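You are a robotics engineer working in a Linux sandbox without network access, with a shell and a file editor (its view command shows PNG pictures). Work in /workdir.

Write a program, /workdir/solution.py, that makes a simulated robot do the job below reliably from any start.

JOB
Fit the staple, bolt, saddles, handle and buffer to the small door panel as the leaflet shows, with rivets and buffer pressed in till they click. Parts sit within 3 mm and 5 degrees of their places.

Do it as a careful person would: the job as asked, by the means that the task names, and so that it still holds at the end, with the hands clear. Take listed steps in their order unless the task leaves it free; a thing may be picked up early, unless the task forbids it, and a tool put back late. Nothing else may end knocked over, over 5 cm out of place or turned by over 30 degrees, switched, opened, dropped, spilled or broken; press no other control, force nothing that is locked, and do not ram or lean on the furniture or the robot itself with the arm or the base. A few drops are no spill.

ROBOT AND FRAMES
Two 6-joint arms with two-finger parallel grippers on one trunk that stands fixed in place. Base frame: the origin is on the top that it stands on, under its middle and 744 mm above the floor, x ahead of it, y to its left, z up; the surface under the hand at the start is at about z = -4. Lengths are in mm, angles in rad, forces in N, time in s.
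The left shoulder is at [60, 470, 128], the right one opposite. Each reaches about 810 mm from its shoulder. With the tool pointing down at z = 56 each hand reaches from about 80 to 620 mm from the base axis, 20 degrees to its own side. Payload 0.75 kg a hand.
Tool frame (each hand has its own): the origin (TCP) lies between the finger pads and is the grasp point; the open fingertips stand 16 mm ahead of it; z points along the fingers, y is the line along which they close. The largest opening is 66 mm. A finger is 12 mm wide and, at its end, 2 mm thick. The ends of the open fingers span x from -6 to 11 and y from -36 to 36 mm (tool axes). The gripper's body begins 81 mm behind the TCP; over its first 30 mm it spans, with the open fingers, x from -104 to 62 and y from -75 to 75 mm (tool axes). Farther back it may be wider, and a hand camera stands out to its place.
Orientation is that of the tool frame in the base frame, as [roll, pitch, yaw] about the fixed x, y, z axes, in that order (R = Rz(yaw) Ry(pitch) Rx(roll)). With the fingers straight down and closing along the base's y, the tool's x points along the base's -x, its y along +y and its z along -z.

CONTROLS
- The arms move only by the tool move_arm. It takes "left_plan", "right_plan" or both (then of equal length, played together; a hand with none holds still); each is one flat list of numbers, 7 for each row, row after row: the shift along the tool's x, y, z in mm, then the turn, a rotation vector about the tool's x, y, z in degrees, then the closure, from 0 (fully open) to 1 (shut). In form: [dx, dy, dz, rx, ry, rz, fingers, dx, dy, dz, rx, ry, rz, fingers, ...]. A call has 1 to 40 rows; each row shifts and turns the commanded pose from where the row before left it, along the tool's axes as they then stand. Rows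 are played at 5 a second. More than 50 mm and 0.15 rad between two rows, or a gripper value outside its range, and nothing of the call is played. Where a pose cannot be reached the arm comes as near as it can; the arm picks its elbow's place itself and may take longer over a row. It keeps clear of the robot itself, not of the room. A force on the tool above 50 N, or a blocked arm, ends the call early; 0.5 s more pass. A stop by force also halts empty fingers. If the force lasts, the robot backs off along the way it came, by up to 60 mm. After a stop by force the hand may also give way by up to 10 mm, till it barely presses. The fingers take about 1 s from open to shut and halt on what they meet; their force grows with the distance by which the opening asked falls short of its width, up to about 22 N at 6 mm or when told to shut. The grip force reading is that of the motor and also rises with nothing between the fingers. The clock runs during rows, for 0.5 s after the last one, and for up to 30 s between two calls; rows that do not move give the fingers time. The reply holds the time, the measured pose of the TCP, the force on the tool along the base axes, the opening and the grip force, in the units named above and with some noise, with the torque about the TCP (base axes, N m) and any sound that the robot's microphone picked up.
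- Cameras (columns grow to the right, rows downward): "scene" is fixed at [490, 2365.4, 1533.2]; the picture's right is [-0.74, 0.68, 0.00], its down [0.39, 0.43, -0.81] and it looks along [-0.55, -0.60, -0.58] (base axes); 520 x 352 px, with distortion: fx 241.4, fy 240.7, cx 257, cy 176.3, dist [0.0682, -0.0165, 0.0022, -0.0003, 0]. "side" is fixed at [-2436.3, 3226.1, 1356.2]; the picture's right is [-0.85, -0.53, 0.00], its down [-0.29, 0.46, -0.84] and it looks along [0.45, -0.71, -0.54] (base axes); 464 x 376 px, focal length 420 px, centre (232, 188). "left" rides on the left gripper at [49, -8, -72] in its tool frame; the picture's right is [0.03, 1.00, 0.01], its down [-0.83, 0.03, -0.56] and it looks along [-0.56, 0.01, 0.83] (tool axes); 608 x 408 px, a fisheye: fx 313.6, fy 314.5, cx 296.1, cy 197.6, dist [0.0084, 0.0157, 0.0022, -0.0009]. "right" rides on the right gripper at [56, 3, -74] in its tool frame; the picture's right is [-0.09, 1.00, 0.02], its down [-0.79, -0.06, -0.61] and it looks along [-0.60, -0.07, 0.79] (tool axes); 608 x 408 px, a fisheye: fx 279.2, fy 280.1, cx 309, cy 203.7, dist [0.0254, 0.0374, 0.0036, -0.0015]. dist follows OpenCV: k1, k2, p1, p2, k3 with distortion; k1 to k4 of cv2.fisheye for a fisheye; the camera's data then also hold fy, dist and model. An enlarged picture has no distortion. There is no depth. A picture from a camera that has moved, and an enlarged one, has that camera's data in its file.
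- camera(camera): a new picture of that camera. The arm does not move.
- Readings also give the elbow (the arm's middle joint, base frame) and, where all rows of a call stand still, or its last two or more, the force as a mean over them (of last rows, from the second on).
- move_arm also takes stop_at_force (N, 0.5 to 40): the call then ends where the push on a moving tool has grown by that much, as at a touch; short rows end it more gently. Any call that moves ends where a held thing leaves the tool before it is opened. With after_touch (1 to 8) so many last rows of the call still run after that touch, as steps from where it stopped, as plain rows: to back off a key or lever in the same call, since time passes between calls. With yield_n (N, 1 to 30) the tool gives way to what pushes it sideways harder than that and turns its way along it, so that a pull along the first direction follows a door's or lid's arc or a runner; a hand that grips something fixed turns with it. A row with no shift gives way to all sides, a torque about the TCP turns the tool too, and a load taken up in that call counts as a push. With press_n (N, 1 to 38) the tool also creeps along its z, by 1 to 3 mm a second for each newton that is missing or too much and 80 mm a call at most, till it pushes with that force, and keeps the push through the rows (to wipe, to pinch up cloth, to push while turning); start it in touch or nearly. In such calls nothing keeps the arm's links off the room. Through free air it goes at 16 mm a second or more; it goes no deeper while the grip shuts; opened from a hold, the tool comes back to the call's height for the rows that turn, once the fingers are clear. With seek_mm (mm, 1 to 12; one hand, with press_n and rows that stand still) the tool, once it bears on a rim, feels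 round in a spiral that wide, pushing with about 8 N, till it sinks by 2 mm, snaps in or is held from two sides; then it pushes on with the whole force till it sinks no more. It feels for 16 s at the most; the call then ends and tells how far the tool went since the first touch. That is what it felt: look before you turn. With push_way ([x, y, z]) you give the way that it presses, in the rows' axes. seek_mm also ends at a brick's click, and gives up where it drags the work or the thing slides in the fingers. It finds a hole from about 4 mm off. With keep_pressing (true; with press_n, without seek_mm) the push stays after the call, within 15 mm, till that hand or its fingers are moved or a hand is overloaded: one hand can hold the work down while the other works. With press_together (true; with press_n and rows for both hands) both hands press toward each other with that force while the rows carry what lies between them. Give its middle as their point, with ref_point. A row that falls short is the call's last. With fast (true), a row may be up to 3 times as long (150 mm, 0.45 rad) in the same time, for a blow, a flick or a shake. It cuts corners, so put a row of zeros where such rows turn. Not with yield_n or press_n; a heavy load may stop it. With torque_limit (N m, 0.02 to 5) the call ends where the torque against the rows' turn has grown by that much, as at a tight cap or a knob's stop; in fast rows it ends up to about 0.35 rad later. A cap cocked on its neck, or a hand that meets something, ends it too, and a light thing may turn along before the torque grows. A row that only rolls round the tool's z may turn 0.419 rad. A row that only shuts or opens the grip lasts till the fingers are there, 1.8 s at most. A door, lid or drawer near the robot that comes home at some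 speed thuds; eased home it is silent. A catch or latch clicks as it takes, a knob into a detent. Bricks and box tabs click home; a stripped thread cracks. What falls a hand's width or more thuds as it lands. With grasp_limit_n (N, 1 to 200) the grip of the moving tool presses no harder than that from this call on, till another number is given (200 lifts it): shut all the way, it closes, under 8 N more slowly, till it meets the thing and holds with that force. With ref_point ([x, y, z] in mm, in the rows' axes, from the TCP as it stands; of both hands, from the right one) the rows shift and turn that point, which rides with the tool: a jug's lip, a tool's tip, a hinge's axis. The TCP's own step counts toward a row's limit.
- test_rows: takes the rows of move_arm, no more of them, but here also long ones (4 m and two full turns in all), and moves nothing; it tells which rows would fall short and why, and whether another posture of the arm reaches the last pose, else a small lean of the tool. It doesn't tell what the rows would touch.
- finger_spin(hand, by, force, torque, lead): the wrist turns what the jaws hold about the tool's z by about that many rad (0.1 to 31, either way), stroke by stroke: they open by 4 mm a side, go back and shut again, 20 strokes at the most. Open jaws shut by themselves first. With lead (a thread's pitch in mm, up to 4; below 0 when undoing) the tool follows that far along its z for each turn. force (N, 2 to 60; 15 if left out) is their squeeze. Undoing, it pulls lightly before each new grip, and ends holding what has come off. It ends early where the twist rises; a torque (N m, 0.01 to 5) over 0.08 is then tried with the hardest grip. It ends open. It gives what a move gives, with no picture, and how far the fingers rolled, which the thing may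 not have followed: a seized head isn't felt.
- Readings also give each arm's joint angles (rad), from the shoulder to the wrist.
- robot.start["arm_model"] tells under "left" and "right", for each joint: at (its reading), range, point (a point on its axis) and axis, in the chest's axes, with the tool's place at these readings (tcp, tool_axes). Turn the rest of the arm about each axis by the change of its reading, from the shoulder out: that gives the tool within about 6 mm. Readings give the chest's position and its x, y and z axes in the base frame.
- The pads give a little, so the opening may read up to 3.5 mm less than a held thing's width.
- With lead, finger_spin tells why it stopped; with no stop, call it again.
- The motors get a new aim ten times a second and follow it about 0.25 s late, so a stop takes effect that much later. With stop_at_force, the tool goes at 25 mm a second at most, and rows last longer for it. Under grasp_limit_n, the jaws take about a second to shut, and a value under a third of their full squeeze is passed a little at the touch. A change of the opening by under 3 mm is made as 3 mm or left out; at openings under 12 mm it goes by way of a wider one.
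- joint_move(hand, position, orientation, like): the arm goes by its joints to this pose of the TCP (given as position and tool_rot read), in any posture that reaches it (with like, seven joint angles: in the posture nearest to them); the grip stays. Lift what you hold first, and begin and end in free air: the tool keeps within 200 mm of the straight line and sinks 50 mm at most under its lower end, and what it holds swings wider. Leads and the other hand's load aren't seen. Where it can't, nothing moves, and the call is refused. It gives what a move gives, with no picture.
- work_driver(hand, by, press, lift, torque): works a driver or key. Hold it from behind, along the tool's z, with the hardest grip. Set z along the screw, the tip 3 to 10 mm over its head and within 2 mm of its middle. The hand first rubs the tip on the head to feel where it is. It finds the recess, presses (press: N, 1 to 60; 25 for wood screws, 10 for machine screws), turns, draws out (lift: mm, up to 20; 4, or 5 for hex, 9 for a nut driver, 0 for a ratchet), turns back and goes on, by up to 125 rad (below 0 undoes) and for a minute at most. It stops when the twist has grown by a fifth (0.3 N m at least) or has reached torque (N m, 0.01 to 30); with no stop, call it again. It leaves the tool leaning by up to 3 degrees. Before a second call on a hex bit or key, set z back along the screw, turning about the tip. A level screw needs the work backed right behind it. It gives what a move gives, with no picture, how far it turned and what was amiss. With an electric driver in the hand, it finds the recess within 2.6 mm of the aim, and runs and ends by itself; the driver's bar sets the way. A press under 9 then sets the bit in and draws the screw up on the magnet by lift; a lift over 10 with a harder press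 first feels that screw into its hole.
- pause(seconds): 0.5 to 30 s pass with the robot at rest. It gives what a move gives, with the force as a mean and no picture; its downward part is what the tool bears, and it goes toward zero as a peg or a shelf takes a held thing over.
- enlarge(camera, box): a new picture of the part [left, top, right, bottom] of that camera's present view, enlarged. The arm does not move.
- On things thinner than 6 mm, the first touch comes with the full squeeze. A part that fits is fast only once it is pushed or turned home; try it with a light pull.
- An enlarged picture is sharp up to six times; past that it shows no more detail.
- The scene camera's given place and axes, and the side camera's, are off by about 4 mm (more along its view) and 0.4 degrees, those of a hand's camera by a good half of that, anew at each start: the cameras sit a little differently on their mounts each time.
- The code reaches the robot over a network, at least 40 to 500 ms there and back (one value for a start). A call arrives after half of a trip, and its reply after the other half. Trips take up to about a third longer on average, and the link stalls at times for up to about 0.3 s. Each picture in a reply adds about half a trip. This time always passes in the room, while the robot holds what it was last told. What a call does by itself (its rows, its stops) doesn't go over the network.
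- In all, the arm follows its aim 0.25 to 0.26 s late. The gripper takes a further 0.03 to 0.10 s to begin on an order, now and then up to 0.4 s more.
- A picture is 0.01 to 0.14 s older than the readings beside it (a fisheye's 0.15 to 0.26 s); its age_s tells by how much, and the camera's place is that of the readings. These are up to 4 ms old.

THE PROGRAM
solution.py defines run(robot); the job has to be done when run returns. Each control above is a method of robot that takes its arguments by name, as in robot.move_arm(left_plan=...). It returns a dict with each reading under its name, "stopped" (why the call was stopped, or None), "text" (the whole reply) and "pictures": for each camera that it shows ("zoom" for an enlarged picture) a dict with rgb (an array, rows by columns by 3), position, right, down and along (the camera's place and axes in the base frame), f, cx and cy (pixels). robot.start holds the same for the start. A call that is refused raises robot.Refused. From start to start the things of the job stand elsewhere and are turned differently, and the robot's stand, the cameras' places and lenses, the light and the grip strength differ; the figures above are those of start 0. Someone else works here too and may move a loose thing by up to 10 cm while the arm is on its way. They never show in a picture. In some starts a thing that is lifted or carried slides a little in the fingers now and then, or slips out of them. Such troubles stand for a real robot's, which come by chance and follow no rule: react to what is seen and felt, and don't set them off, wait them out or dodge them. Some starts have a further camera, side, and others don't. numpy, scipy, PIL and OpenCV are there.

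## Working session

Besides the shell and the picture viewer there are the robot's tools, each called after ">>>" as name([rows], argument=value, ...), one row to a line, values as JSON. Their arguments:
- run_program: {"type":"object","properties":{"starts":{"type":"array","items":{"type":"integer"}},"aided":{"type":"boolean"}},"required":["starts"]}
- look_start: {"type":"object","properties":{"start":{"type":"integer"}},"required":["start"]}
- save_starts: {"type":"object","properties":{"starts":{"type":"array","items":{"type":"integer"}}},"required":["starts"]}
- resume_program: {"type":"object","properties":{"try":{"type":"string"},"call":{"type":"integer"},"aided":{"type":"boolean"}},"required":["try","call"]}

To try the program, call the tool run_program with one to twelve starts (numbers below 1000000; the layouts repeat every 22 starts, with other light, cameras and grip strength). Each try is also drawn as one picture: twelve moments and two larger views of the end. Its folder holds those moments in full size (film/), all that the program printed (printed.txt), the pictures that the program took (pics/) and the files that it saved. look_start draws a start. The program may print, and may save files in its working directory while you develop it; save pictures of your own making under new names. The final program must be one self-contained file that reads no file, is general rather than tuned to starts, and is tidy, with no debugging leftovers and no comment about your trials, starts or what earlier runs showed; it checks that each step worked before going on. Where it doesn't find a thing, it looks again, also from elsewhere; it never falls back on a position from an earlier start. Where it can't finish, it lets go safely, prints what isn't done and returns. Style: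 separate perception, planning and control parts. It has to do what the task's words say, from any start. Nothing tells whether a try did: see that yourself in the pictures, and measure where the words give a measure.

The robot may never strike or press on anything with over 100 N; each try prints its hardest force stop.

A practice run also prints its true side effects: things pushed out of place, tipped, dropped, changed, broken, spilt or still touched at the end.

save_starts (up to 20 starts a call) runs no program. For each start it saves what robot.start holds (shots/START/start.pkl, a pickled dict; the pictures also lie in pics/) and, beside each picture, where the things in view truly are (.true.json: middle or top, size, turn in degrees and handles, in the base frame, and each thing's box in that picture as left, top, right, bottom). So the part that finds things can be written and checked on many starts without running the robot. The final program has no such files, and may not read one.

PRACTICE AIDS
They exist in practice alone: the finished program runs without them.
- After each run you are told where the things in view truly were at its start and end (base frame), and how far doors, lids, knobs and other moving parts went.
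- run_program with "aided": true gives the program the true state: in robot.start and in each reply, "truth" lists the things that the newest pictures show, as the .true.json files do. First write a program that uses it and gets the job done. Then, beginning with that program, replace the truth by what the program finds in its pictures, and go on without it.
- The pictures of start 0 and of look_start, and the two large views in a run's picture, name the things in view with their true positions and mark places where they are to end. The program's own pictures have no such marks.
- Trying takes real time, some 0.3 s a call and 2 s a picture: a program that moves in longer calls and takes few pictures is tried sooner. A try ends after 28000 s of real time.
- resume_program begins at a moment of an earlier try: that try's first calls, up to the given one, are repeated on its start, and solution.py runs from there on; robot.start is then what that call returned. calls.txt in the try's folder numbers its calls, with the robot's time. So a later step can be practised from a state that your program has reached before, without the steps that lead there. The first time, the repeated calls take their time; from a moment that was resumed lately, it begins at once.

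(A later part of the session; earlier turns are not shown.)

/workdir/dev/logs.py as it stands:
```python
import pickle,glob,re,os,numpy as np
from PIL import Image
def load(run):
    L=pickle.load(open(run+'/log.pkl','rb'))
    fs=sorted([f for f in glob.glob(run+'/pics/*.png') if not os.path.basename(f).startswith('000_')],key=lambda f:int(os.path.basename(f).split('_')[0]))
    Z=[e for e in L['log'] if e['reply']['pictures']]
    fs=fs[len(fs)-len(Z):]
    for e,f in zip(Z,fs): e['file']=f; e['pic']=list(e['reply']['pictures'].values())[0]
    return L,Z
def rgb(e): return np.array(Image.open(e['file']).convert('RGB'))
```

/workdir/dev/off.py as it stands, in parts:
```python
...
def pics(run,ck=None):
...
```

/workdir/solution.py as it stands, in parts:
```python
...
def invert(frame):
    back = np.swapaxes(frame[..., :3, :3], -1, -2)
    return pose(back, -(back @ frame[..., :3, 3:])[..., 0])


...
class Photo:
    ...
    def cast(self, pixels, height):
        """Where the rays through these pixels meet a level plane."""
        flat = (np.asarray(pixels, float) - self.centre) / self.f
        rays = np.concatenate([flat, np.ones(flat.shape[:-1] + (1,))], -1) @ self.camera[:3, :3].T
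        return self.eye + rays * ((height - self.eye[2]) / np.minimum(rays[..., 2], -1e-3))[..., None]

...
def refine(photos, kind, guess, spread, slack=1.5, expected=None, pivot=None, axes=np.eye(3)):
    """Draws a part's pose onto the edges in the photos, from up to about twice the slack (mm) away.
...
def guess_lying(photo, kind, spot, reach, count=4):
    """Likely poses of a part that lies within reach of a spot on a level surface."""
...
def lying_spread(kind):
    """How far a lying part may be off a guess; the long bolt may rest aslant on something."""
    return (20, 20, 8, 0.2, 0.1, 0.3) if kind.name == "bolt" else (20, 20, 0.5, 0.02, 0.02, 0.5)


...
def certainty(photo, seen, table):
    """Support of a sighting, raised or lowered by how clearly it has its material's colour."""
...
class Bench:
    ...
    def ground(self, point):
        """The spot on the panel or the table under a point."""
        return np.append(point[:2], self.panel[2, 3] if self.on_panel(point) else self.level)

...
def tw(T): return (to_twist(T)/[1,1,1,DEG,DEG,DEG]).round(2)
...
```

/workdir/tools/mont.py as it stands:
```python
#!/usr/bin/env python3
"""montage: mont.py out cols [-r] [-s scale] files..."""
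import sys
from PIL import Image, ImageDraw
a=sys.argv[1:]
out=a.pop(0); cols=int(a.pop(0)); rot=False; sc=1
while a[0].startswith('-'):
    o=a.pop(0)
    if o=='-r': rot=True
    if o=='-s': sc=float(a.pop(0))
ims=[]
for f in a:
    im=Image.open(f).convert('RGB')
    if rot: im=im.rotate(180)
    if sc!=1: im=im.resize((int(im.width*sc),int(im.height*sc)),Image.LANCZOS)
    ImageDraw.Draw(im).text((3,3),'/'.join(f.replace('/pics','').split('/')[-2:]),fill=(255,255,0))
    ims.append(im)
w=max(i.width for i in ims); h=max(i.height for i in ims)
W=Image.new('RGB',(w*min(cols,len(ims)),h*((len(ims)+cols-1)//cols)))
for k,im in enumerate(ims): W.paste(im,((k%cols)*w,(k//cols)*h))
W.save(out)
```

```bash
cd /workdir; cat src/60_control.py src/70_job.py; cat dev/devjob.py dev/x_go.py dev/off.py tools/build.py
```

```text
# ======================================================================================
# Control
# ======================================================================================

class Arm:
    """Drives one soft arm. Its command leads each joint by the sag and the friction that hold it back."""
    FRICTION = np.array([2.5, 12, 7, 2.7, 4, 4.5]) * 1e-3   # rad
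    GIVE = np.array([2, 1.9, 1.7, 9, 6, 9]) * 1e-3          # rad per N m
    SPAN = 66.0

    def __init__(self, robot, side, calibration):
        self.robot, self.side, self.calibration = robot, side, calibration
        self.kinematics = calibration.arms[side]
        self.lens = robot.start["pictures"][side]
        self.lag = np.array([-self.FRICTION, self.FRICTION])
        self.closure, self.clicks = 0.0, 0
        self._note(robot.start)
        self.command = self.kinematics.forward(self.q)

    def _note(self, reply):
        self.reply = reply
        self.q = self.kinematics.inverse(stated_tool(reply, self.side))
        self.width = reply[self.side + "_width"]
        self.clicks += any(word in str(reply.get("heard")) for word in ("snap", "click"))
        if reply.get('heard') or reply.get('stopped'): say('!!', reply.get('heard'), reply.get('stopped'))  #DEV

    @property
    def tool(self):
        return self.calibration.tool(self.side, self.q)

    @property
    def lead(self):
        """How far the command is ahead of each joint, apart from the sag."""
        return self.kinematics.inverse(self.command) - self._aim(self.q, 0)

    def _aim(self, q, lead):
        return q - self.GIVE * self.kinematics.gravity(q) + lead

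    def _play(self, aims, step=35.0, rest=1, **options):
        """Takes the command through these joint angles, at so many mm a row."""
        joints = [self.kinematics.inverse(self.command)]
        for aim in aims:
            fine = self.kinematics.forward(np.linspace(joints[-1], aim, 21))
            moves = 20 * to_twist(invert(fine[:-1]) @ fine[1:])
            count = max(norm(moves[:, :3]).max() / step, norm(moves[:, 3:]).max() / 0.14,
                        abs(aim - joints[-1]).max() / 0.2)
            joints += list(np.linspace(joints[-1], aim, int(count) + 2)[1:])
        rows = []
        for frame in self.kinematics.forward(np.array(joints))[1:]:
            twist = to_twist(invert(self.command) @ frame)
            shift, spin = np.round(twist[:3], 1), np.round(twist[3:] / DEG, 2)
            self.command = self.command @ from_twist(np.append(shift, spin * DEG))
            rows.append([*shift, *spin, self.closure])
        rows += [[0.0] * 6 + [self.closure]] * rest
        for first in range(0, len(rows), 40):
            plan = {self.side + "_plan": np.ravel(rows[first:first + 40]).tolist()}
            self._note(self.robot.move_arm(**plan, **options))
            if self.reply["stopped"]:
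                self.command = self.kinematics.forward(self.q)
                raise Setback(f"the {self.side} arm {self.reply['stopped']}")

    def reset(self, q):
        """Goes to a posture in free air from any posture, which also renews the command."""
        self.command = self.kinematics.forward(q)
        self._note(self.robot.joint_move(
            hand=self.side, position=self.command[:3, 3].tolist(), like=np.insert(q, 2, 0).tolist(),
            orientation=Rotation.from_matrix(self.command[:3, :3]).as_euler("xyz").tolist()))

    def follow(self, path, step=35.0, rest=2, free=True):
        """Goes through joint waypoints. In free air it learns how far each joint lags."""
        lead, aims, last, moved = self.lead, [], self.q, np.zeros(6)
        for q in path:
            moved = np.where(abs(q - last) > 3e-4, np.sign(q - last), moved)
            last = np.where(abs(q - last) > 3e-4, q, last)
            lead = np.where(moved, self.lag[(moved > 0).astype(int), range(6)], lead)
            aims.append(self._aim(q, lead))
        self._play(aims, step, rest)
        if free:
            surprise = np.clip(self.lead - lead, -0.012, 0.012)
            self.lag[(moved > 0).astype(int), range(6)] += 0.35 * surprise * abs(moved)

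    def glide(self, tool, step=6.0, rest=2, free=True):
        """Goes straight to a tool pose, at so many mm a row."""
        here = self.tool
        twist = to_twist(invert(here) @ tool)
        shares = np.linspace(0, 1, int(norm(twist[:3]) / step) + 2)[1:]
        path = self.calibration.joints(self.side, np.array([here @ from_twist(share * twist) for share in shares]))
        if abs(np.diff(np.vstack([self.q, path]), axis=0)).max() > 1 or self.kinematics.slack(path[-1]) < -0.07:
            raise Setback(f"the {self.side} arm is at the end of its reach")
        self.follow(path, rest=rest, free=free)

    def settle(self, tool, point=FINGERTIP, tolerance=0.6):
        """Goes to a tool pose and corrects till a point on the tool is in place, above all sideways."""
        for _ in range(8):
            miss = (apply(self.tool, point) - apply(tool, point)) * [1, 1, 0.3]
            if norm(miss) < tolerance and norm(to_twist(invert(tool) @ self.tool)[3:]) < 0.012:
                break
            self.glide(tool)
        say('   settle', _, apply(self.tool, point) - apply(tool, point))  #DEV

    def press(self, tool):
        """Pushes straight down with the fingertips at a pose, ever harder till it clicks, and eases off."""
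        self.glide(tool, 2.0, free=False)
        q, clicks = self.calibration.joints(self.side, tool), self.clicks
        torque = -self.kinematics.jacobian(q, apply(tool, FINGERTIP))[2] / 1000
        lead = np.clip(torque / 0.03, -1, 1) * self.FRICTION
        for push in range(5, 100, 5):
            self._play([self._aim(q, lead + push * self.GIVE * torque)], 2.0, rest=3)
            force = norm(self.reply.get(self.side + "_mean force", self.reply[self.side + "_contact_force"]))
            strayed = apply(self.tool, FINGERTIP) - apply(tool, FINGERTIP)
            if self.clicks > clicks or force > 43 or norm(strayed[:2]) > 4.5 or strayed[2] < -4:
                break
        say(' press', push, round(force, 1), strayed, self.clicks - clicks)  #DEV
        self._play([self._aim(q, 0)], 8.0, rest=0)

    def rise(self, height):
        self.glide(shifted(self.tool, height * UP), 8.0, rest=0, free=False)

    def spread(self, width):
        self.closure = float(np.clip(round(1 - width / self.SPAN, 3), 0, 1))
        self._play([], rest=2)

    def photo(self, target=None, radius=1000.0):
        """An enlarged picture of a ball round a point, or the widest one of what lies ahead."""
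        camera = self.tool @ self.calibration.mount(self.side)
        x, y, z = apply(invert(camera), apply(self.tool, [-45, 0, 230]) if target is None else target)
        lens, off = self.lens, np.arctan2(np.hypot(x, y), z)
        bent = off * (1 + sum(k * off ** (2 * n + 2) for n, k in enumerate(lens["dist"])))
        centre = np.array([lens["cx"], lens["cy"]]) + lens["f"] * bent * unit([x, y])
        size = np.array(lens["rgb"].shape[1::-1])
        half = np.clip(lens["f"] * np.arctan(radius / norm([x, y, z])), 40, 165)
        centre = np.clip(centre, half, size - half)
        box = [int(edge) for edge in (*(centre - half), *(centre + half))]
        picture = self.robot.enlarge(camera=self.side, box=box)["pictures"]["zoom"]
        self.q = self.kinematics.inverse(stated_camera(picture) @ invert(self.calibration.mounts[self.side]))
        return Photo(picture, self.side, self.q, self.width, self.calibration)
# ======================================================================================
# The job
# ======================================================================================

class Job:
    # Distance, yaw, pitch and roll of the right hand's calibration views; the left hand's are mirrored.
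    CALIBRATION_VIEWS = ((260, -40, -5, -15), (230, 10, 20, 15), (300, 50, 35, 0), (200, 100, 40, 0),
                         (220, 90, -15, 0), (260, 130, 10, -25), (240, 175, -10, 10))

    def __init__(self, robot):
        self.calibration = Calibration(robot.start)
        self.arms = {side: Arm(robot, side, self.calibration) for side in SIDES}
        self.bench = None
        self.busy = None

    def planner(self, without=None):
        return Planner(self.calibration, self.bench, without)

    def travel(self, side, q, load=None, opening=None):
        """Takes one arm to a posture, after parking the other."""
        if self.busy not in (None, side):
            self.park()
        arm, self.busy = self.arms[side], side
        path = self.planner().route(side, arm.q, q, max(arm.width, opening or 0), load)
        if opening is not None:
            arm.closure = round(1 - opening / arm.SPAN, 3)
        arm.follow(path, rest=4)
        return arm

    def park(self):
        if self.busy:
            self.travel(self.busy, self.planner().parked(self.busy), opening=Arm.SPAN)
            self.busy = None

    def calibrate(self):
        for side, arm in self.arms.items():
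            arm.reset(self.planner().parked(side))
        for side in SIDES[::-1]:
            self.find_panel(side)
            sign = self.arms[side].kinematics.sign
            for distance, yaw, pitch, roll in self.CALIBRATION_VIEWS:
                middle = apply(self.calibration.panel, PANEL_MIDDLE)
                q = self.planner().viewpoint(side, middle, distance, sign * yaw, pitch, sign * roll)
                if q is not None:
                    self.calibration.learn(self.travel(side, q).photo(middle, 150))
        self.bench = Bench(self.calibration)

    def find_panel(self, side):
        for yaw, y in itertools.product((0, 60, -60), (0, -110, 110)):
            known = self.calibration.placing is not None
            target = apply(self.calibration.panel, PANEL_MIDDLE) + [0, y / 3, 0] if known else np.array([290, y, 25])
            q = self.planner().viewpoint(side, target, 330, yaw, -10, 0)
            if q is not None and self.calibration.learn(self.travel(side, q).photo()):
                return
        raise Setback("the panel was not found")

    def study(self, arm, photo, lookout):
        """Takes a close look at everything in an overview that may be a missing part."""
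        bench = self.bench
        for suspect in bench.suspects(photo):
            kinds = [kind for kind in bench.missing() if kind.colour == suspect.kind.colour
                     and abs(kind.radius - suspect.kind.radius) < 20]
            if not kinds or any(norm(part.middle - suspect.middle) < 7 for part in bench.loose):
                continue
            if suspect.shown < 0.75:
                lookout.attend(suspect.middle, 25, 10 * suspect.support)
                continue
            close = arm.photo(suspect.middle, suspect.kind.radius + 20)
            seen = bench.identify(close, kinds, bench.ground(suspect.middle), 0.05)
            if seen and seen.shown > 0.7:
                bench.loose.append(seen)

    def survey(self):
        bench = self.bench
        bench.find_leaflet()
        lookout = Lookout(self.planner())
        lookout.interest[bench.on_panel(lookout.cells)] *= 0.1
        for _ in range(30):
            side = self.busy or SIDES[0]
            arm = self.travel(*lookout.next_view(side, self.arms[side].q), opening=Arm.SPAN)
            photo = arm.photo()
            lookout.note(photo)
            bench.overviews.append(photo)
            bench.find_leaflet()
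            bench.find_furniture(photo)
            self.study(arm, photo, lookout)
            if not bench.missing() and all(bench.furniture.values()):
                break

    def choose(self, seat, failed):
        """The next carry for a seat, of the loose part that is easiest to bring there."""
        moves = []
        for detour in (False, True):
            for part in [part for part in self.bench.loose if part.kind.name == seat.name]:
                moves.append(self.planner(part).next_move(part, seat, failed, detour))
                if moves[-1].cost < (14 if detour else 4):
                    break
            best = min(moves, key=lambda move: move.cost, default=None)
            if best and best.cost < (np.inf if detour else 11):
                say('move', seat.name, best.side, best.final, round(best.cost, 1), best.part.middle, 'grip', best.part.kind.grips.index(best.grip))  #DEV
                return best
        raise Setback(f"no {seat.name} that can be gripped was found")

    def pick(self, move):
        """Takes a part up after a last look at it. Gives its pose in the tool's frame."""
        bench, part, grip, kind = self.bench, move.part, move.grip, move.part.kind
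        over = self.calibration.joints(move.side, shifted(part.pose @ grip.tool, HOVER * UP))
        arm = self.travel(move.side, over, opening=grip.opening)
        photo = arm.photo(part.middle, kind.radius + 20)
        seen = bench.identify(photo, [kind], bench.ground(part.middle), 0.05)
        shot(photo, [seen], 'pick')  #DEV
        if not seen:
            raise Setback(f"the {kind.name} is no longer where it was")
        say(' pick moved', seen.middle - part.middle, round(seen.support, 2), round(seen.shown, 2))  #DEV
        part.pose = kind.aligned(seen.pose, part.pose)
        tool = part.pose @ grip.tool
        arm.glide(shifted(tool, 26 * UP))
        arm.settle(shifted(tool, 15 * UP), tolerance=0.9)
        arm.glide(shifted(tool, -2 * UP * kind.is_pin), 3.0, free=False)
        say(' at grip', apply(arm.tool, FINGERTIP) - apply(tool, FINGERTIP))  #DEV
        held = shifted(invert(arm.tool) @ part.pose, np.zeros(3))
        held[1, 3] -= apply(held @ grip.tool, FINGERTIP)[1]
        arm.spread(0)
        say(' shut', arm.width, round(grip.width, 1), apply(arm.tool, FINGERTIP) - apply(tool, FINGERTIP))  #DEV
        bench.loose.remove(part)
        arm.rise(HOVER)
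        return held

    def watch(self, arm, point, kind, frame):
        """Photos by both hands of a part near a point of the panel, each set right by the landmarks there."""
        middle = (point + frame[:3, 3]) / 2
        radius = max(kind.radius + 15, 55)
        photos = [arm.photo(middle, radius),
                  self.arms[other(arm.side)].photo(middle, radius).without(sum(hand_pieces(arm.width), []), arm.tool, 1.5)]
        for photo in photos:
            drift = self.bench.drift(photo.without(kind.pieces, frame, 2.5), point)
            say('  drift', photo.side, drift, round(MARKS[-1].support, 2), round(MARKS[-1].shown, 2))  #DEV
            photo.correct(-drift)
        return photos

    def gauge(self, arm, move, held):
        """Measures the part in the hand. Gives its pose there and the tool pose that puts it on its target."""
        kind = move.part.kind
        if arm.width < max(move.grip.width - 5, 0.25 * move.grip.width):
            raise Setback(f"the {kind.name} is not in the hand")
        if move.final:
            photos = self.watch(arm, move.target[:3, 3], kind, arm.tool @ held)
        else:
            photos = [arm.photo(apply(arm.tool @ held, kind.middle), kind.radius + 20)]
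        seen = find_held(photos, kind, held)
        say(' held', tw(invert(photos[0].tool @ held) @ seen.pose), round(seen.support, 2))  #DEV
        for k, photo in enumerate(photos): shot(photo, [seen] + MARKS[-1:] * int(move.final), 'held%d' % k)  #DEV
        held = invert(photos[0].tool) @ seen.pose
        drift = arm.tool[:3, 3] - photos[0].tool[:3, 3]
        return held, shifted(kind.aligned(move.target, seen.pose), drift) @ invert(held)

    def place(self, move, held):
        """Carries a part to its target and lets go once it has gone all the way down."""
        kind, grip = move.part.kind, move.grip
        over = self.calibration.joints(move.side, shifted(move.target @ grip.tool, HOVER * UP))
        arm = self.travel(move.side, over, apply(held, kind.probes))
        entry = kind.entry - kind.proud if move.final else 0
        for _ in range(5):
            held, tool = self.gauge(arm, move, held)
            nose = apply(held, -kind.entry * kind.is_pin * UP)
            arm.glide(shifted(tool, (entry + 9) * UP))
            arm.settle(shifted(tool, (entry + 3.5) * UP), nose, 0.6 if move.final else 3)
            stages = (entry - 7, -1) if kind.is_pin and move.final else (-2,)
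            for height in stages:
                arm.glide(shifted(tool, height * UP), 2.0, free=False)
                short = (apply(arm.tool, nose) - apply(tool, nose))[2]
                say(' down', apply(arm.tool, nose) - apply(tool, nose), round(height, 1), round(entry, 1), arm.reply[arm.side + '_mean force'])  #DEV
                home = not move.final or short < (entry - 3.5 if kind.is_pin else 1.2)
                if not home:
                    break
            if home:
                arm.spread(grip.opening)
                arm.glide(shifted(tool, HOVER * UP), rest=4, free=False)
                return
            shot(arm.photo(move.target[:3, 3], 40), [], 'stuck0'); shot(self.arms[other(arm.side)].photo(move.target[:3, 3], 40), [], 'stuck1')  #DEV
            arm.glide(shifted(tool, (entry + 18) * UP), rest=4, free=False)
        raise Setback(f"the {kind.name} does not go into its seat")

    def inspect(self, arm, seat):
        bench, kind, frame = self.bench, self.bench.kinds[seat.name], self.bench.seat_pose(seat)
        seen = bench.find_seated(self.watch(arm, frame[:3, 3], kind.seated, frame), seat)
        if not seen:
            raise Setback(f"the {kind.name} is not in its seat")
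        bench.fitted[seat] = seen

    def press(self, seat):
        """Presses a pin home; tells whether it clicked."""
        part = self.bench.fitted[seat]
        top = apply(self.bench.seat_pose(seat), part.kind.points[:, 2].max() * UP)
        side, tool = self.planner(part).pressing(top, self.busy)
        arm = self.travel(side, self.calibration.joints(side, shifted(tool, HOVER * UP)), opening=0)
        clicks = arm.clicks
        tool = shifted(tool, self.bench.drift(arm.photo(top, 60), top))
        arm.glide(shifted(tool, 14 * UP))
        arm.settle(shifted(tool, 7 * UP), tolerance=1.0)
        arm.press(tool)
        arm.rise(HOVER)
        return arm.clicks > clicks

    def fit(self, seat):
        while seat not in self.bench.fitted:
            move = self.choose(seat, [])
            self.place(move, self.pick(move))
            if move.final:
                self.inspect(self.arms[move.side], seat)
            else:
                move.part.pose = move.target
                self.bench.loose.append(move.part)
            checkpoint(self)  #DEV
"""development only: appended to the program; records, checkpoints, overlays"""
import sys,time,pickle,os; sys.path.insert(0,'/workdir/dev')
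from devlog import *
from PIL import Image
def say(*a):
    with open('notes.txt','a') as f: print('[%d]'%len(REC.log),*a,file=f)
def tw(T): return (to_twist(T)/[1,1,1,DEG,DEG,DEG]).round(2)
def strip(job):
    for p in job.bench.overviews:
        for k in ('tone','hidden','grain'): p.__dict__.pop(k,None)
        p._streaks={}
class _P(pickle.Pickler):
    def persistent_id(s,o):
        if isinstance(o,Rec): return 'robot'
        if isinstance(o,Seat): return 'seat%d'%SEATS.index(o)
        if isinstance(o,type) and globals().get(o.__name__) is o: return 'cls'+o.__name__
class _U(pickle.Unpickler):
    def persistent_load(s,k): return REC if k=='robot' else SEATS[int(k[4:])] if k[:4]=='seat' else globals()[k[3:]]
def checkpoint(job,tag=''):
    keep=job.bench.overviews,job.calibration.sightings
    job.bench.overviews=[copy.copy(next(p for p in keep[0] if p.side==s)) for s in SIDES]; job.calibration.sightings=[]
    strip(job); _P(open('job%d.pkl'%len(REC.log),'wb')).dump(job); say('checkpoint',tag,'wall %.0f'%(time.time()-REC.t0))
    job.bench.overviews,job.calibration.sightings=keep
def restore(f):
    job=_U(open(f,'rb')).load(); B=job.bench; B.kinds=catalogue(B.scale)
    for p in B.loose+list(B.fitted.values()): p.kind=B.kinds[p.kind.name]
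    if REC:
        import types; fresh=Job(types.SimpleNamespace(start=pickle.load(open('/workdir/runs/014_start2/log.pkl','rb'))['start'],Refused=REC.Refused))
        for a,b in [(job,fresh)]+[(job.arms[s],fresh.arms[s]) for s in SIDES]:
            for k,v in b.__dict__.items(): a.__dict__.setdefault(k,v)
    return job
def shot(p,things,tag):
    im=p.rgb.copy()
    for t in things:
        if t is None: continue
        for u in outline(p,t.kind,t.pose,160)[1]: cv2.circle(im,tuple(np.round(u*16).astype(int)),12,(0,255,0),-1,cv2.LINE_AA,4)
    if p.camera[2,1]>0: im=im[::-1,::-1]
    Image.fromarray(im).save('v%04d_%s.jpg'%(len(REC.log),tag),quality=90)
def begin(robot):
    global REC
    REC=Rec(robot); return REC
REC=None
MARKS=[]
def run(robot):
    robot=begin(robot)
    try:
        job=restore('/workdir/runs/022_start2/job86.pkl'); B=job.bench
        for step in STEPS:
            if all(s in B.fitted for s in step): continue
            for seat in step: job.fit(seat)
            for seat in step:
                if B.kinds[seat.name].is_pin: say('pressed',job.press(seat))
            checkpoint(job)
    finally: robot.save()
"""offline access to a run that has a checkpoint"""
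import sys,glob; sys.path.insert(0,'/workdir/dev')
import lib
exec(open('/workdir/dev/devjob.py').read(),lib.__dict__)
from data import *
from lib import restore,tw
def runpath(r): return r if r[0]=='/' else glob.glob('/workdir/runs/'+r)[0]
def pics(run,ck=None):
    run=runpath(run); L,Z=load(run)
    job=restore(ck or sorted(glob.glob(run+'/job*.pkl'),key=lambda f:int(re.findall(r'job(\d+)',f)[0]))[-1]); cal=job.calibration; P={}
    class D(dict):
        def __missing__(s,n):
            e=[e for e in Z if e['n']==n][0]
            side=e['args']['camera']; pic=dict(e['pic'],rgb=rgb(e))
            q=cal.arms[side].inverse(stated_camera(pic)@invert(cal.mounts[side]))
            p=Photo(pic,side,q,e['last'][side+'_width'],cal); p.e=e; return p
    return L,job,D()
#!/usr/bin/env python3
"""build.py [extra.py…|lib]: joins src/*.py into dev/lib.py and solution.py. Lines that end in #DEV are kept only with extras."""
import glob,sys,re
full='\n\n'.join(open(f).read().strip('\n')+'\n' for f in sorted(glob.glob('/workdir/src/*.py')))
code=re.sub(r'.*#DEV\n','',full)
open('/workdir/dev/lib.py','w').write(code)
if len(sys.argv)>1 and sys.argv[1]=='lib': sys.exit()
open('/workdir/solution.py','w').write((full if sys.argv[1:] else code)+''.join('\n\n'+open(f).read() for f in sys.argv[1:]))
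```

View /workdir/runs/023_start2/v0023_pick.jpg

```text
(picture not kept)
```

```bash
cd /workdir; cat runs/023_start2/notes.txt; ls runs/023_start2 runs; cat dev/data.py dev/devlog.py; ls dev shots; cat dev/t_bench.py dev/t_plan.py
```

```text
[0] move saddle right True 2.3 [  79.31 -145.8    -1.71] grip 7
[3]  pick moved [-0.15 -0.01  0.2 ] 0.77 1.0
[5]    settle 1 [-0.5   0.54  0.15]
[6]  at grip [ 0.14  0.21 -0.  ]
[7]  shut 13.0 14.4 [ 1.09  0.12 -0.29]
[11]   drift right [-0.08 -0.64  0.12] 0.58 0.27
[11]   drift left [ 0.27 -0.56 -1.03] 0.4 0.79
[11]  held [ 0.06  0.38  0.74  0.13 -0.11 -0.1 ] 0.39
[16]    settle 4 [-0.41 -0.36 -0.23]
[17]  down [0.05 0.58 0.97] -2 7.5 [-0.96, -1.34, 11.5]
[21]   drift right [-0.85 -0.28 -1.  ] 0.47 0.22
[21]   drift left [-0.6  -0.17 -0.29] 0.34 0.8
[21]  seated saddle [ 0.41  0.43 -0.13  0.22 -0.05 -0.33] 0.5 0.68
[21] checkpoint  wall 33
[21] move saddle right True 3.0 [ 141.91 -362.49   -1.7 ] grip 5
runs:
002_start0
003_start0
004_start0
004_start1
005_start0
006_start0
007_start0
008_start1
008_start10
008_start11
008_start2
008_start3
008_start4
008_start5
008_start6
008_start7
008_start8
008_start9
009_start1
010_start1
012_start10
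012_start11
012_start5
013_start2
014_start2
015_start2
016_start2
017_start2
018_start2
019_start2
020_start2
021_start2
022_start2
023_start2

runs/023_start2:
calls.txt
film
film.png
job21.pkl
log.pkl
notes.txt
pics
printed.txt
solution.py
v0003_pick.jpg
v0011_held0.jpg
v0011_held1.jpg
v0021_seated0.jpg
v0021_seated1.jpg
v0023_pick.jpg
import sys; sys.path.insert(0,'/workdir/dev')
from logs import *
from lib import *
np.set_printoptions(precision=2,suppress=True,linewidth=170)
def survey_run(s): return '/workdir/runs/008_start%d'%s if s else '/workdir/runs/007_start0'
def photos(run):
    L,Z=load(run)
    cal=Calibration(L['start']); cal.errors=L['extra']['errors']; cal.placing=L['extra']['placing']
    P=[]
    for e in Z:
        side=e['args']['camera']; pic=dict(e['pic'],rgb=rgb(e))
        q=cal.arms[side].inverse(stated_camera(pic)@invert(cal.mounts[side]))
        p=Photo(pic,side,q,e['last'][side+'_width'],cal); p.tag=e.get('tag'); p.e=e; P.append(p)
    return L,cal,P
def truths(L):
    T=[]
    for tr in [L['start'].get('truth')]+[e['reply'].get('truth') for e in L['log']]:
        for t in tr or []:
            if 'centre' in t and 'size' in t and not any(u['name']==t['name'] and norm(np.subtract(u['centre'],t['centre']))<4 for u in T): T.append(t)
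    return T
def photos5():
    L,Z=load('/workdir/runs/005_start0'); L7,cal,_=photos(survey_run(0))
    P=[]
    for e in Z:
        side=e['args']['camera']; pic=dict(e['pic'],rgb=rgb(e))
        q=cal.arms[side].inverse(stated_camera(pic)@invert(cal.mounts[side]))
        p=Photo(pic,side,q,e['last'][side+'_width'],cal); p.tag=e.get('tag'); p.e=e; P.append(p)
    return L7,cal,P
def rectify(p,frame,a,b,ra,rb,off,res,step=10,gain=1):
    """plane spanned by frame axes a (right), b (down) at offset off"""
    A,B=np.meshgrid(np.arange(*ra,1/res),np.arange(*rb,1/res))
    pts=np.zeros(A.shape+(3,))+off; pts[...,a]=A; pts[...,b]=B
    px=p.project(apply(frame,pts.reshape(-1,3))).reshape(A.shape+(2,)).astype(np.float32)
    im=cv2.remap(np.clip(p.rgb*float(gain),0,255).astype(np.uint8),px[...,0],px[...,1],cv2.INTER_LINEAR); g=im.copy()
    for v in range(int(np.ceil(ra[0]/step))*step,int(ra[1]),step):
        u=int(round((v-ra[0])*res)); cv2.line(g,(u,0),(u,9999),(0,255,255)); cv2.putText(im,str(v),(u+1,10),0,.35,(255,255,0))
    for v in range(int(np.ceil(rb[0]/step))*step,int(rb[1]),step):
        u=int(round((v-rb[0])*res)); cv2.line(g,(0,u),(9999,u),(0,255,255)); cv2.putText(im,str(v),(1,u-1),0,.35,(255,255,0))
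    return cv2.addWeighted(im,.8,g,.2,0)
def tile(ims,cols,path):
    h=max(i.shape[0] for i in ims); w=max(i.shape[1] for i in ims); rows=(len(ims)+cols-1)//cols
    out=np.zeros((rows*h,min(cols,len(ims))*w,3),np.uint8)
    for k,i in enumerate(ims): out[k//cols*h:k//cols*h+i.shape[0],k%cols*w:k%cols*w+i.shape[1]]=i
    Image.fromarray(out).save(path)
NAME={'wide-footed staple':'staple','heavy hasp bolt':'bolt','bolt saddle':'saddle','pull handle':'handle','brass rivet':'rivet','rubber buffer':'buffer'}
def overlay(p,things,im=None,col=(0,255,0),n=160):
    im=p.rgb.copy() if im is None else im
    for t in things:
        if t is None: continue
        for u in outline(p,t.kind,t.pose,n)[1]: cv2.circle(im,tuple(np.round(u*16).astype(int)),10,col,-1,cv2.LINE_AA,4)
    return im
"""development only: records all calls, pictures' data and truth"""
import pickle,time,numpy as np
np.set_printoptions(precision=2,suppress=True,linewidth=170)
class Rec:
    def __init__(s,robot):
        s._r=robot; s.start=robot.start; s.Refused=robot.Refused; s.log=[]; s.t0=time.time(); s.last=robot.start; s.extra={}; s.truth=robot.start.get('truth'); s.spent=0
    def __getattr__(s,name):
        def f(**k):
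            t=time.time(); r=getattr(s._r,name)(**k); s.spent+=time.time()-t
            if 'left_position' in r: s.last=r
            e={a:b for a,b in r.items() if a!='pictures'}
            e['pictures']={c:{a:b for a,b in p.items() if a!='rgb'} for c,p in r.get('pictures',{}).items()}
            s.truth=r.get('truth')
            s.log.append(dict(n=len(s.log)+1,name=name,args=k,reply=e,wall=time.time()-s.t0,last={a:b for a,b in s.last.items() if a not in('pictures','truth','arm_model')}))
            return r
        return f
    def save(s):
        pickle.dump(dict(log=s.log,start=s.start,extra=s.extra),open('log.pkl','wb'))
dev:
__pycache__
base0.py
bench0.pkl
bench1.pkl
bench10.pkl
bench11.pkl
bench2.pkl
bench3.pkl
bench4.pkl
bench5.pkl
bench6.pkl
bench7.pkl
bench8.pkl
bench9.pkl
c0.py
cal1.py
cal2.py
cal3.py
cal4.py
data.py
devjob.py
devlog.py
fr1.py
fr2.py
lib.py
logs.py
measure.py
off.py
t_bench.py
t_cal.py
t_cal2.py
t_cal3.py
t_crop.py
t_fail.py
t_plan.py
t_seed.py
t_sup.py
x_cal.py
x_ctl.py
x_ctl2.py
x_ctl3.py
x_ctl4.py
x_go.py
x_pick.py
x_press.py
x_survey.py

shots:
0
1
10
11
2
22
23
24
25
26
27
28
29
3
30
31
32
33
4
44
45
46
47
48
49
5
50
51
6
7
8
9
import sys,time; sys.path.insert(0,'/workdir/dev')
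from data import *
for k in map(int,sys.argv[1:]):
    L,cal,P=photos(survey_run(k)); T=[t for t in truths(L) if t['name'] in NAME]; P=[p for p in P if p.tag!='leaflet']
    cal.sightings=[(p,0,0) for p in P if p.tag!='survey']; B=Bench(cal); B.overviews=P; t0=time.time()
    B.find_leaflet(); t1=time.time()
    for p in P: B.find_furniture(p)
    t2=time.time(); lf=[t for t in truths(L) if t['name']=='door leaflet'][0]
    if 0: print(k,'leaf',apply(invert(B.leaflet[0]),lf['centre'])[:2]-[0,lf['size'][1]/2],B.leaflet[1]-lf['size'][0],'%.1f'%(to_twist(B.leaflet[0])[5]/DEG-lf['yaw']),[f and ('%.2f %.2f'%(f.support,f.shown),(to_twist(invert(B.panel)@f.pose)/[B.scale,B.scale,1,1,1,DEG])[[0,1,5]].round(1).tolist()) for f in B.furniture.values()])
    res=[[] for t in T]; false=[]
    for p in P:
        if p.tag!='survey': continue
        for s in B.suspects(p):
            if s.shown<.6: continue
            hit=[i for i,t in enumerate(T) if NAME[t['name']]==s.kind.name and norm(s.middle-t['centre'])<20]
            if hit: res[hit[0]].append(int(100*certainty(p,s,B.wood[p.side])))
            else: false.append((int(100*certainty(p,s,B.wood[p.side])),s.kind.name[:3],*s.middle[:2].astype(int).tolist()))
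    print(k,'   %.1f %.1f %.0fs'%(t1-t0,t2-t1,time.time()-t2),' '.join('%s%s'%(NAME[t['name']][:3],str(r).replace(' ','')) for t,r in zip(T,res))); print('   false',len(false),sorted(false)[::-1][:5])
import sys,time; sys.path.insert(0,'/workdir/dev')
from data import *
def offline_bench(k):
    L,cal,P=photos(survey_run(k)); T=[t for t in truths(L) if t['name'] in NAME]; P=[p for p in P if p.tag!='leaflet']
    cal.sightings=[(p,0,0) for p in P if p.tag!='survey']; B=Bench(cal); B.overviews=P; f='/workdir/dev/bench%d.pkl'%k
    B.find_leaflet()
    if not os.path.exists(f):
        for p in P: B.find_furniture(p)
        best={}
        for p in P:
            if p.tag=='survey' or k==9:
                for s in B.suspects(p):
                    for i,t in enumerate(T):
                        if NAME[t['name']]==s.kind.name and norm(s.middle-t['centre'])<18 and s.support*s.shown>best.get(i,(0,))[0]: best[i]=(s.support*s.shown,s.kind.name,s.pose)
        pickle.dump(([f and f.pose for f in B.furniture.values()],list(best.values())),open(f,'wb'))
    F,best=pickle.load(open(f,'rb'))
    for kind,T in zip(B.furniture,F): B.furniture[kind]=None if T is None else Sighting(kind,T,1,1)
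    B.loose=[Sighting(B.kinds[n],T,1,1) for _,n,T in best]
    return cal,B
if __name__=='__main__':
  for k in map(int,sys.argv[1:]):
    cal,B=offline_bench(k); print(k,[x.name for x in B.missing()],[f is not None for f in B.furniture.values()],end=' '); t0=time.time()
    for seat in SEATS:
        parts=[p for p in B.loose if p.kind.name==seat.name]
        if not parts: continue
        part=parts[0]; o=seat.name[:3]+':'
        for it in range(3):
            pl=Planner(cal,B,part)
            try: m=pl.next_move(part,shifted(B.seat_pose(seat),UP*3*part.kind.is_pin))
            except Setback as e: o+='FAIL%s'%part.middle[:2].astype(int); break
            tl=lambda T:np.arccos(-(T@m.grip.tool)[2,2])/DEG
            o+='%s%.0f(%d,%d)'%(m.side[0],m.cost,tl(part.pose),tl(m.target))
            try: o+='.'*(len(pl.route(m.side,*cal.joints(m.side,shifted(np.array([part.pose,m.target])@m.grip.tool,40*UP)),m.grip.width,apply(invert(m.grip.tool),part.kind.probes)))>3)
            except Setback: o+='NOROUTE'
            part.pose=m.target
            if m.final: break
            o+='>'
        print(o,end=' '); B.loose.remove(part); B.fitted[seat]=Sighting(part.kind,B.seat_pose(seat),1,1)
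    print('%.0fs'%(time.time()-t0))
```

```bash
cd /workdir; cat > /tmp/a.py <<'E'
import sys; sys.path.insert(0,'/workdir/dev')
from off import *
import time
L,job,P=pics('023_start2'); B=job.bench; p=P[23]
part=[x for x in B.loose if x.kind.name=='saddle'][0]; k=part.kind; print(part.support,part.shown)
t=time.time(); G=guess_lying(p,k,B.ground(part.middle),9); print(time.time()-t)
for s,g in G+[(0,part.pose)]:
    r=refine([p],k,g,lying_spread(k),1.7); print(round(s,2),round(r.support,2),round(r.shown,2),round(certainty(p,r,B.wood['right']),2),tw(invert(part.pose)@r.pose))
print(B.level,B.shoulders)
for h in (8,10,12): print(h,p.cast([[445,240],[0,358],[565,605],[98,362]],B.level+h)-B.shoulders[0]*[1,1,0])
w=[(e['name'],len(list(e['args'].values())[0])//7 if e['name']=='move_arm' else 0,round(e['wall']-d['wall'],2)) for d,e in zip(L['log'],L['log'][1:])]; print(w)
E
OMP_NUM_THREADS=1 python3 /tmp/a.py; ls runs/008_start3/pics | head -60 | tr '\n' ' '; stat -c '%n %y' runs/008_start*/log.pkl runs/008_start1/solution.py; python3 -c "
import pickle
for k in (1,2,3): print(pickle.load(open('/workdir/runs/008_start%d/log.pkl'%k,'rb'))['log'][-1]['wall'])"
```

```text
0.5066159669882964 1.0
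0.03648996353149414
0.52 0.37 0.65 0.62 [ 0.16  0.16  0.03  0.26  0.17 -2.08]
0.5 0.42 0.64 0.67 [ 0.34  0.14  0.16 -0.1   0.03  0.76]
0.42 0.32 0.65 0.57 [-0.1   0.28  0.04  0.91  0.28 -3.71]
0.38 0.37 0.64 0.62 [ 0.36  0.13  0.16 -0.12 -0.25  2.33]
0 0.48 0.64 0.73 [ 0.29  0.13  0.21 -0.13  0.18 -0.05]
-8.310326578921913 [[  60. -470.  128.]
 [  60.  470.  128.]]
8 [[ 54.01  97.54  -0.31]
 [138.68  96.33  -0.31]
 [ 46.09 176.84  -0.31]
 [121.87 101.82  -0.31]]
10 [[ 54.4   97.47   1.69]
 [137.82  96.28   1.69]
 [ 46.6  175.6    1.69]
 [121.26 101.69   1.69]]
12 [[ 54.8   97.4    3.69]
 [136.96  96.23   3.69]
 [ 47.11 174.36   3.69]
 [120.65 101.56   3.69]]
[('move_arm', 18, 2.02), ('enlarge', 0, 0.86), ('move_arm', 4, 0.88), ('move_arm', 4, 0.72), ('move_arm', 8, 1.07), ('move_arm', 2, 1.0), ('move_arm', 6, 1.57), ('move_arm', 13, 2.73), ('enlarge', 0, 0.86), ('enlarge', 0, 0.95), ('move_arm', 7, 2.52), ('move_arm', 4, 1.33), ('move_arm', 3, 1.09), ('move_arm', 3, 1.26), ('move_arm', 3, 1.11), ('move_arm', 9, 3.36), ('move_arm', 2, 2.35), ('move_arm', 11, 2.19), ('enlarge', 0, 0.81), ('enlarge', 0, 0.74), ('move_arm', 18, 2.48), ('enlarge', 0, 0.75)]
000_left.json 000_left.png 000_right.json 000_right.png 000_scene.json 000_scene.png 000_side.json 000_side.png 005_zoom.json 005_zoom.png 007_zoom.json 007_zoom.png 010_zoom.json 010_zoom.png 012_zoom.json 012_zoom.png 015_zoom.json 015_zoom.png 017_zoom.json 017_zoom.png 020_zoom.json 020_zoom.png 022_zoom.json 022_zoom.png 025_zoom.json 025_zoom.png 028_zoom.json 028_zoom.png 030_zoom.json 030_zoom.png 033_zoom.json 033_zoom.png 035_zoom.json 035_zoom.png 038_zoom.json 038_zoom.png 042_zoom.json 042_zoom.png 044_zoom.json 044_zoom.png 047_zoom.json 047_zoom.png 049_zoom.json 049_zoom.png 052_zoom.json 052_zoom.png 054_zoom.json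 054_zoom.png 057_zoom.json 057_zoom.png 059_zoom.json 059_zoom.png 062_zoom.json 062_zoom.png 065_zoom.json 065_zoom.png 067_zoom.json 067_zoom.png 070_zoom.json 070_zoom.png runs/008_start1/log.pkl 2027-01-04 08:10:35.657463340 +0000
runs/008_start10/log.pkl 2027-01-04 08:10:40.796212633 +0000
runs/008_start11/log.pkl 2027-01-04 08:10:43.016212726 +0000
runs/008_start2/log.pkl 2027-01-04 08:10:23.016211883 +0000
runs/008_start3/log.pkl 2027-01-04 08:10:46.612869646 +0000
runs/008_start4/log.pkl 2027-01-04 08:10:33.360212319 +0000
runs/008_start5/log.pkl 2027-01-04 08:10:13.060211463 +0000
runs/008_start6/log.pkl 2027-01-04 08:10:38.072212518 +0000
runs/008_start7/log.pkl 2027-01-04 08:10:23.896211920 +0000
runs/008_start8/log.pkl 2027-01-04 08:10:40.620212625 +0000
runs/008_start9/log.pkl 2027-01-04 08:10:24.520211946 +0000
runs/008_start1/solution.py 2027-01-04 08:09:13.035063564 +0000
81.81644988059998
79.87347459793091
79.82069492340088
```

```bash
cd /workdir; python3 tools/mont.py /tmp/m.jpg 3 -s 0.75 runs/023_start2/v0021_seated0.jpg runs/023_start2/v0021_seated1.jpg runs/023_start2/v0011_held1.jpg runs/008_start3/pics/005_zoom.png runs/008_start6/pics/005_zoom.png runs/008_start9/pics/005_zoom.png; df -h /workdir | tail -1; du -sh runs; nproc; free -g | head -2
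```

```text
/dev/vda        252G  2.4G   79G   3% /
902M	runs
2
               total        used        free      shared  buff/cache   available
Mem:               3           0           3           0           0           3
```

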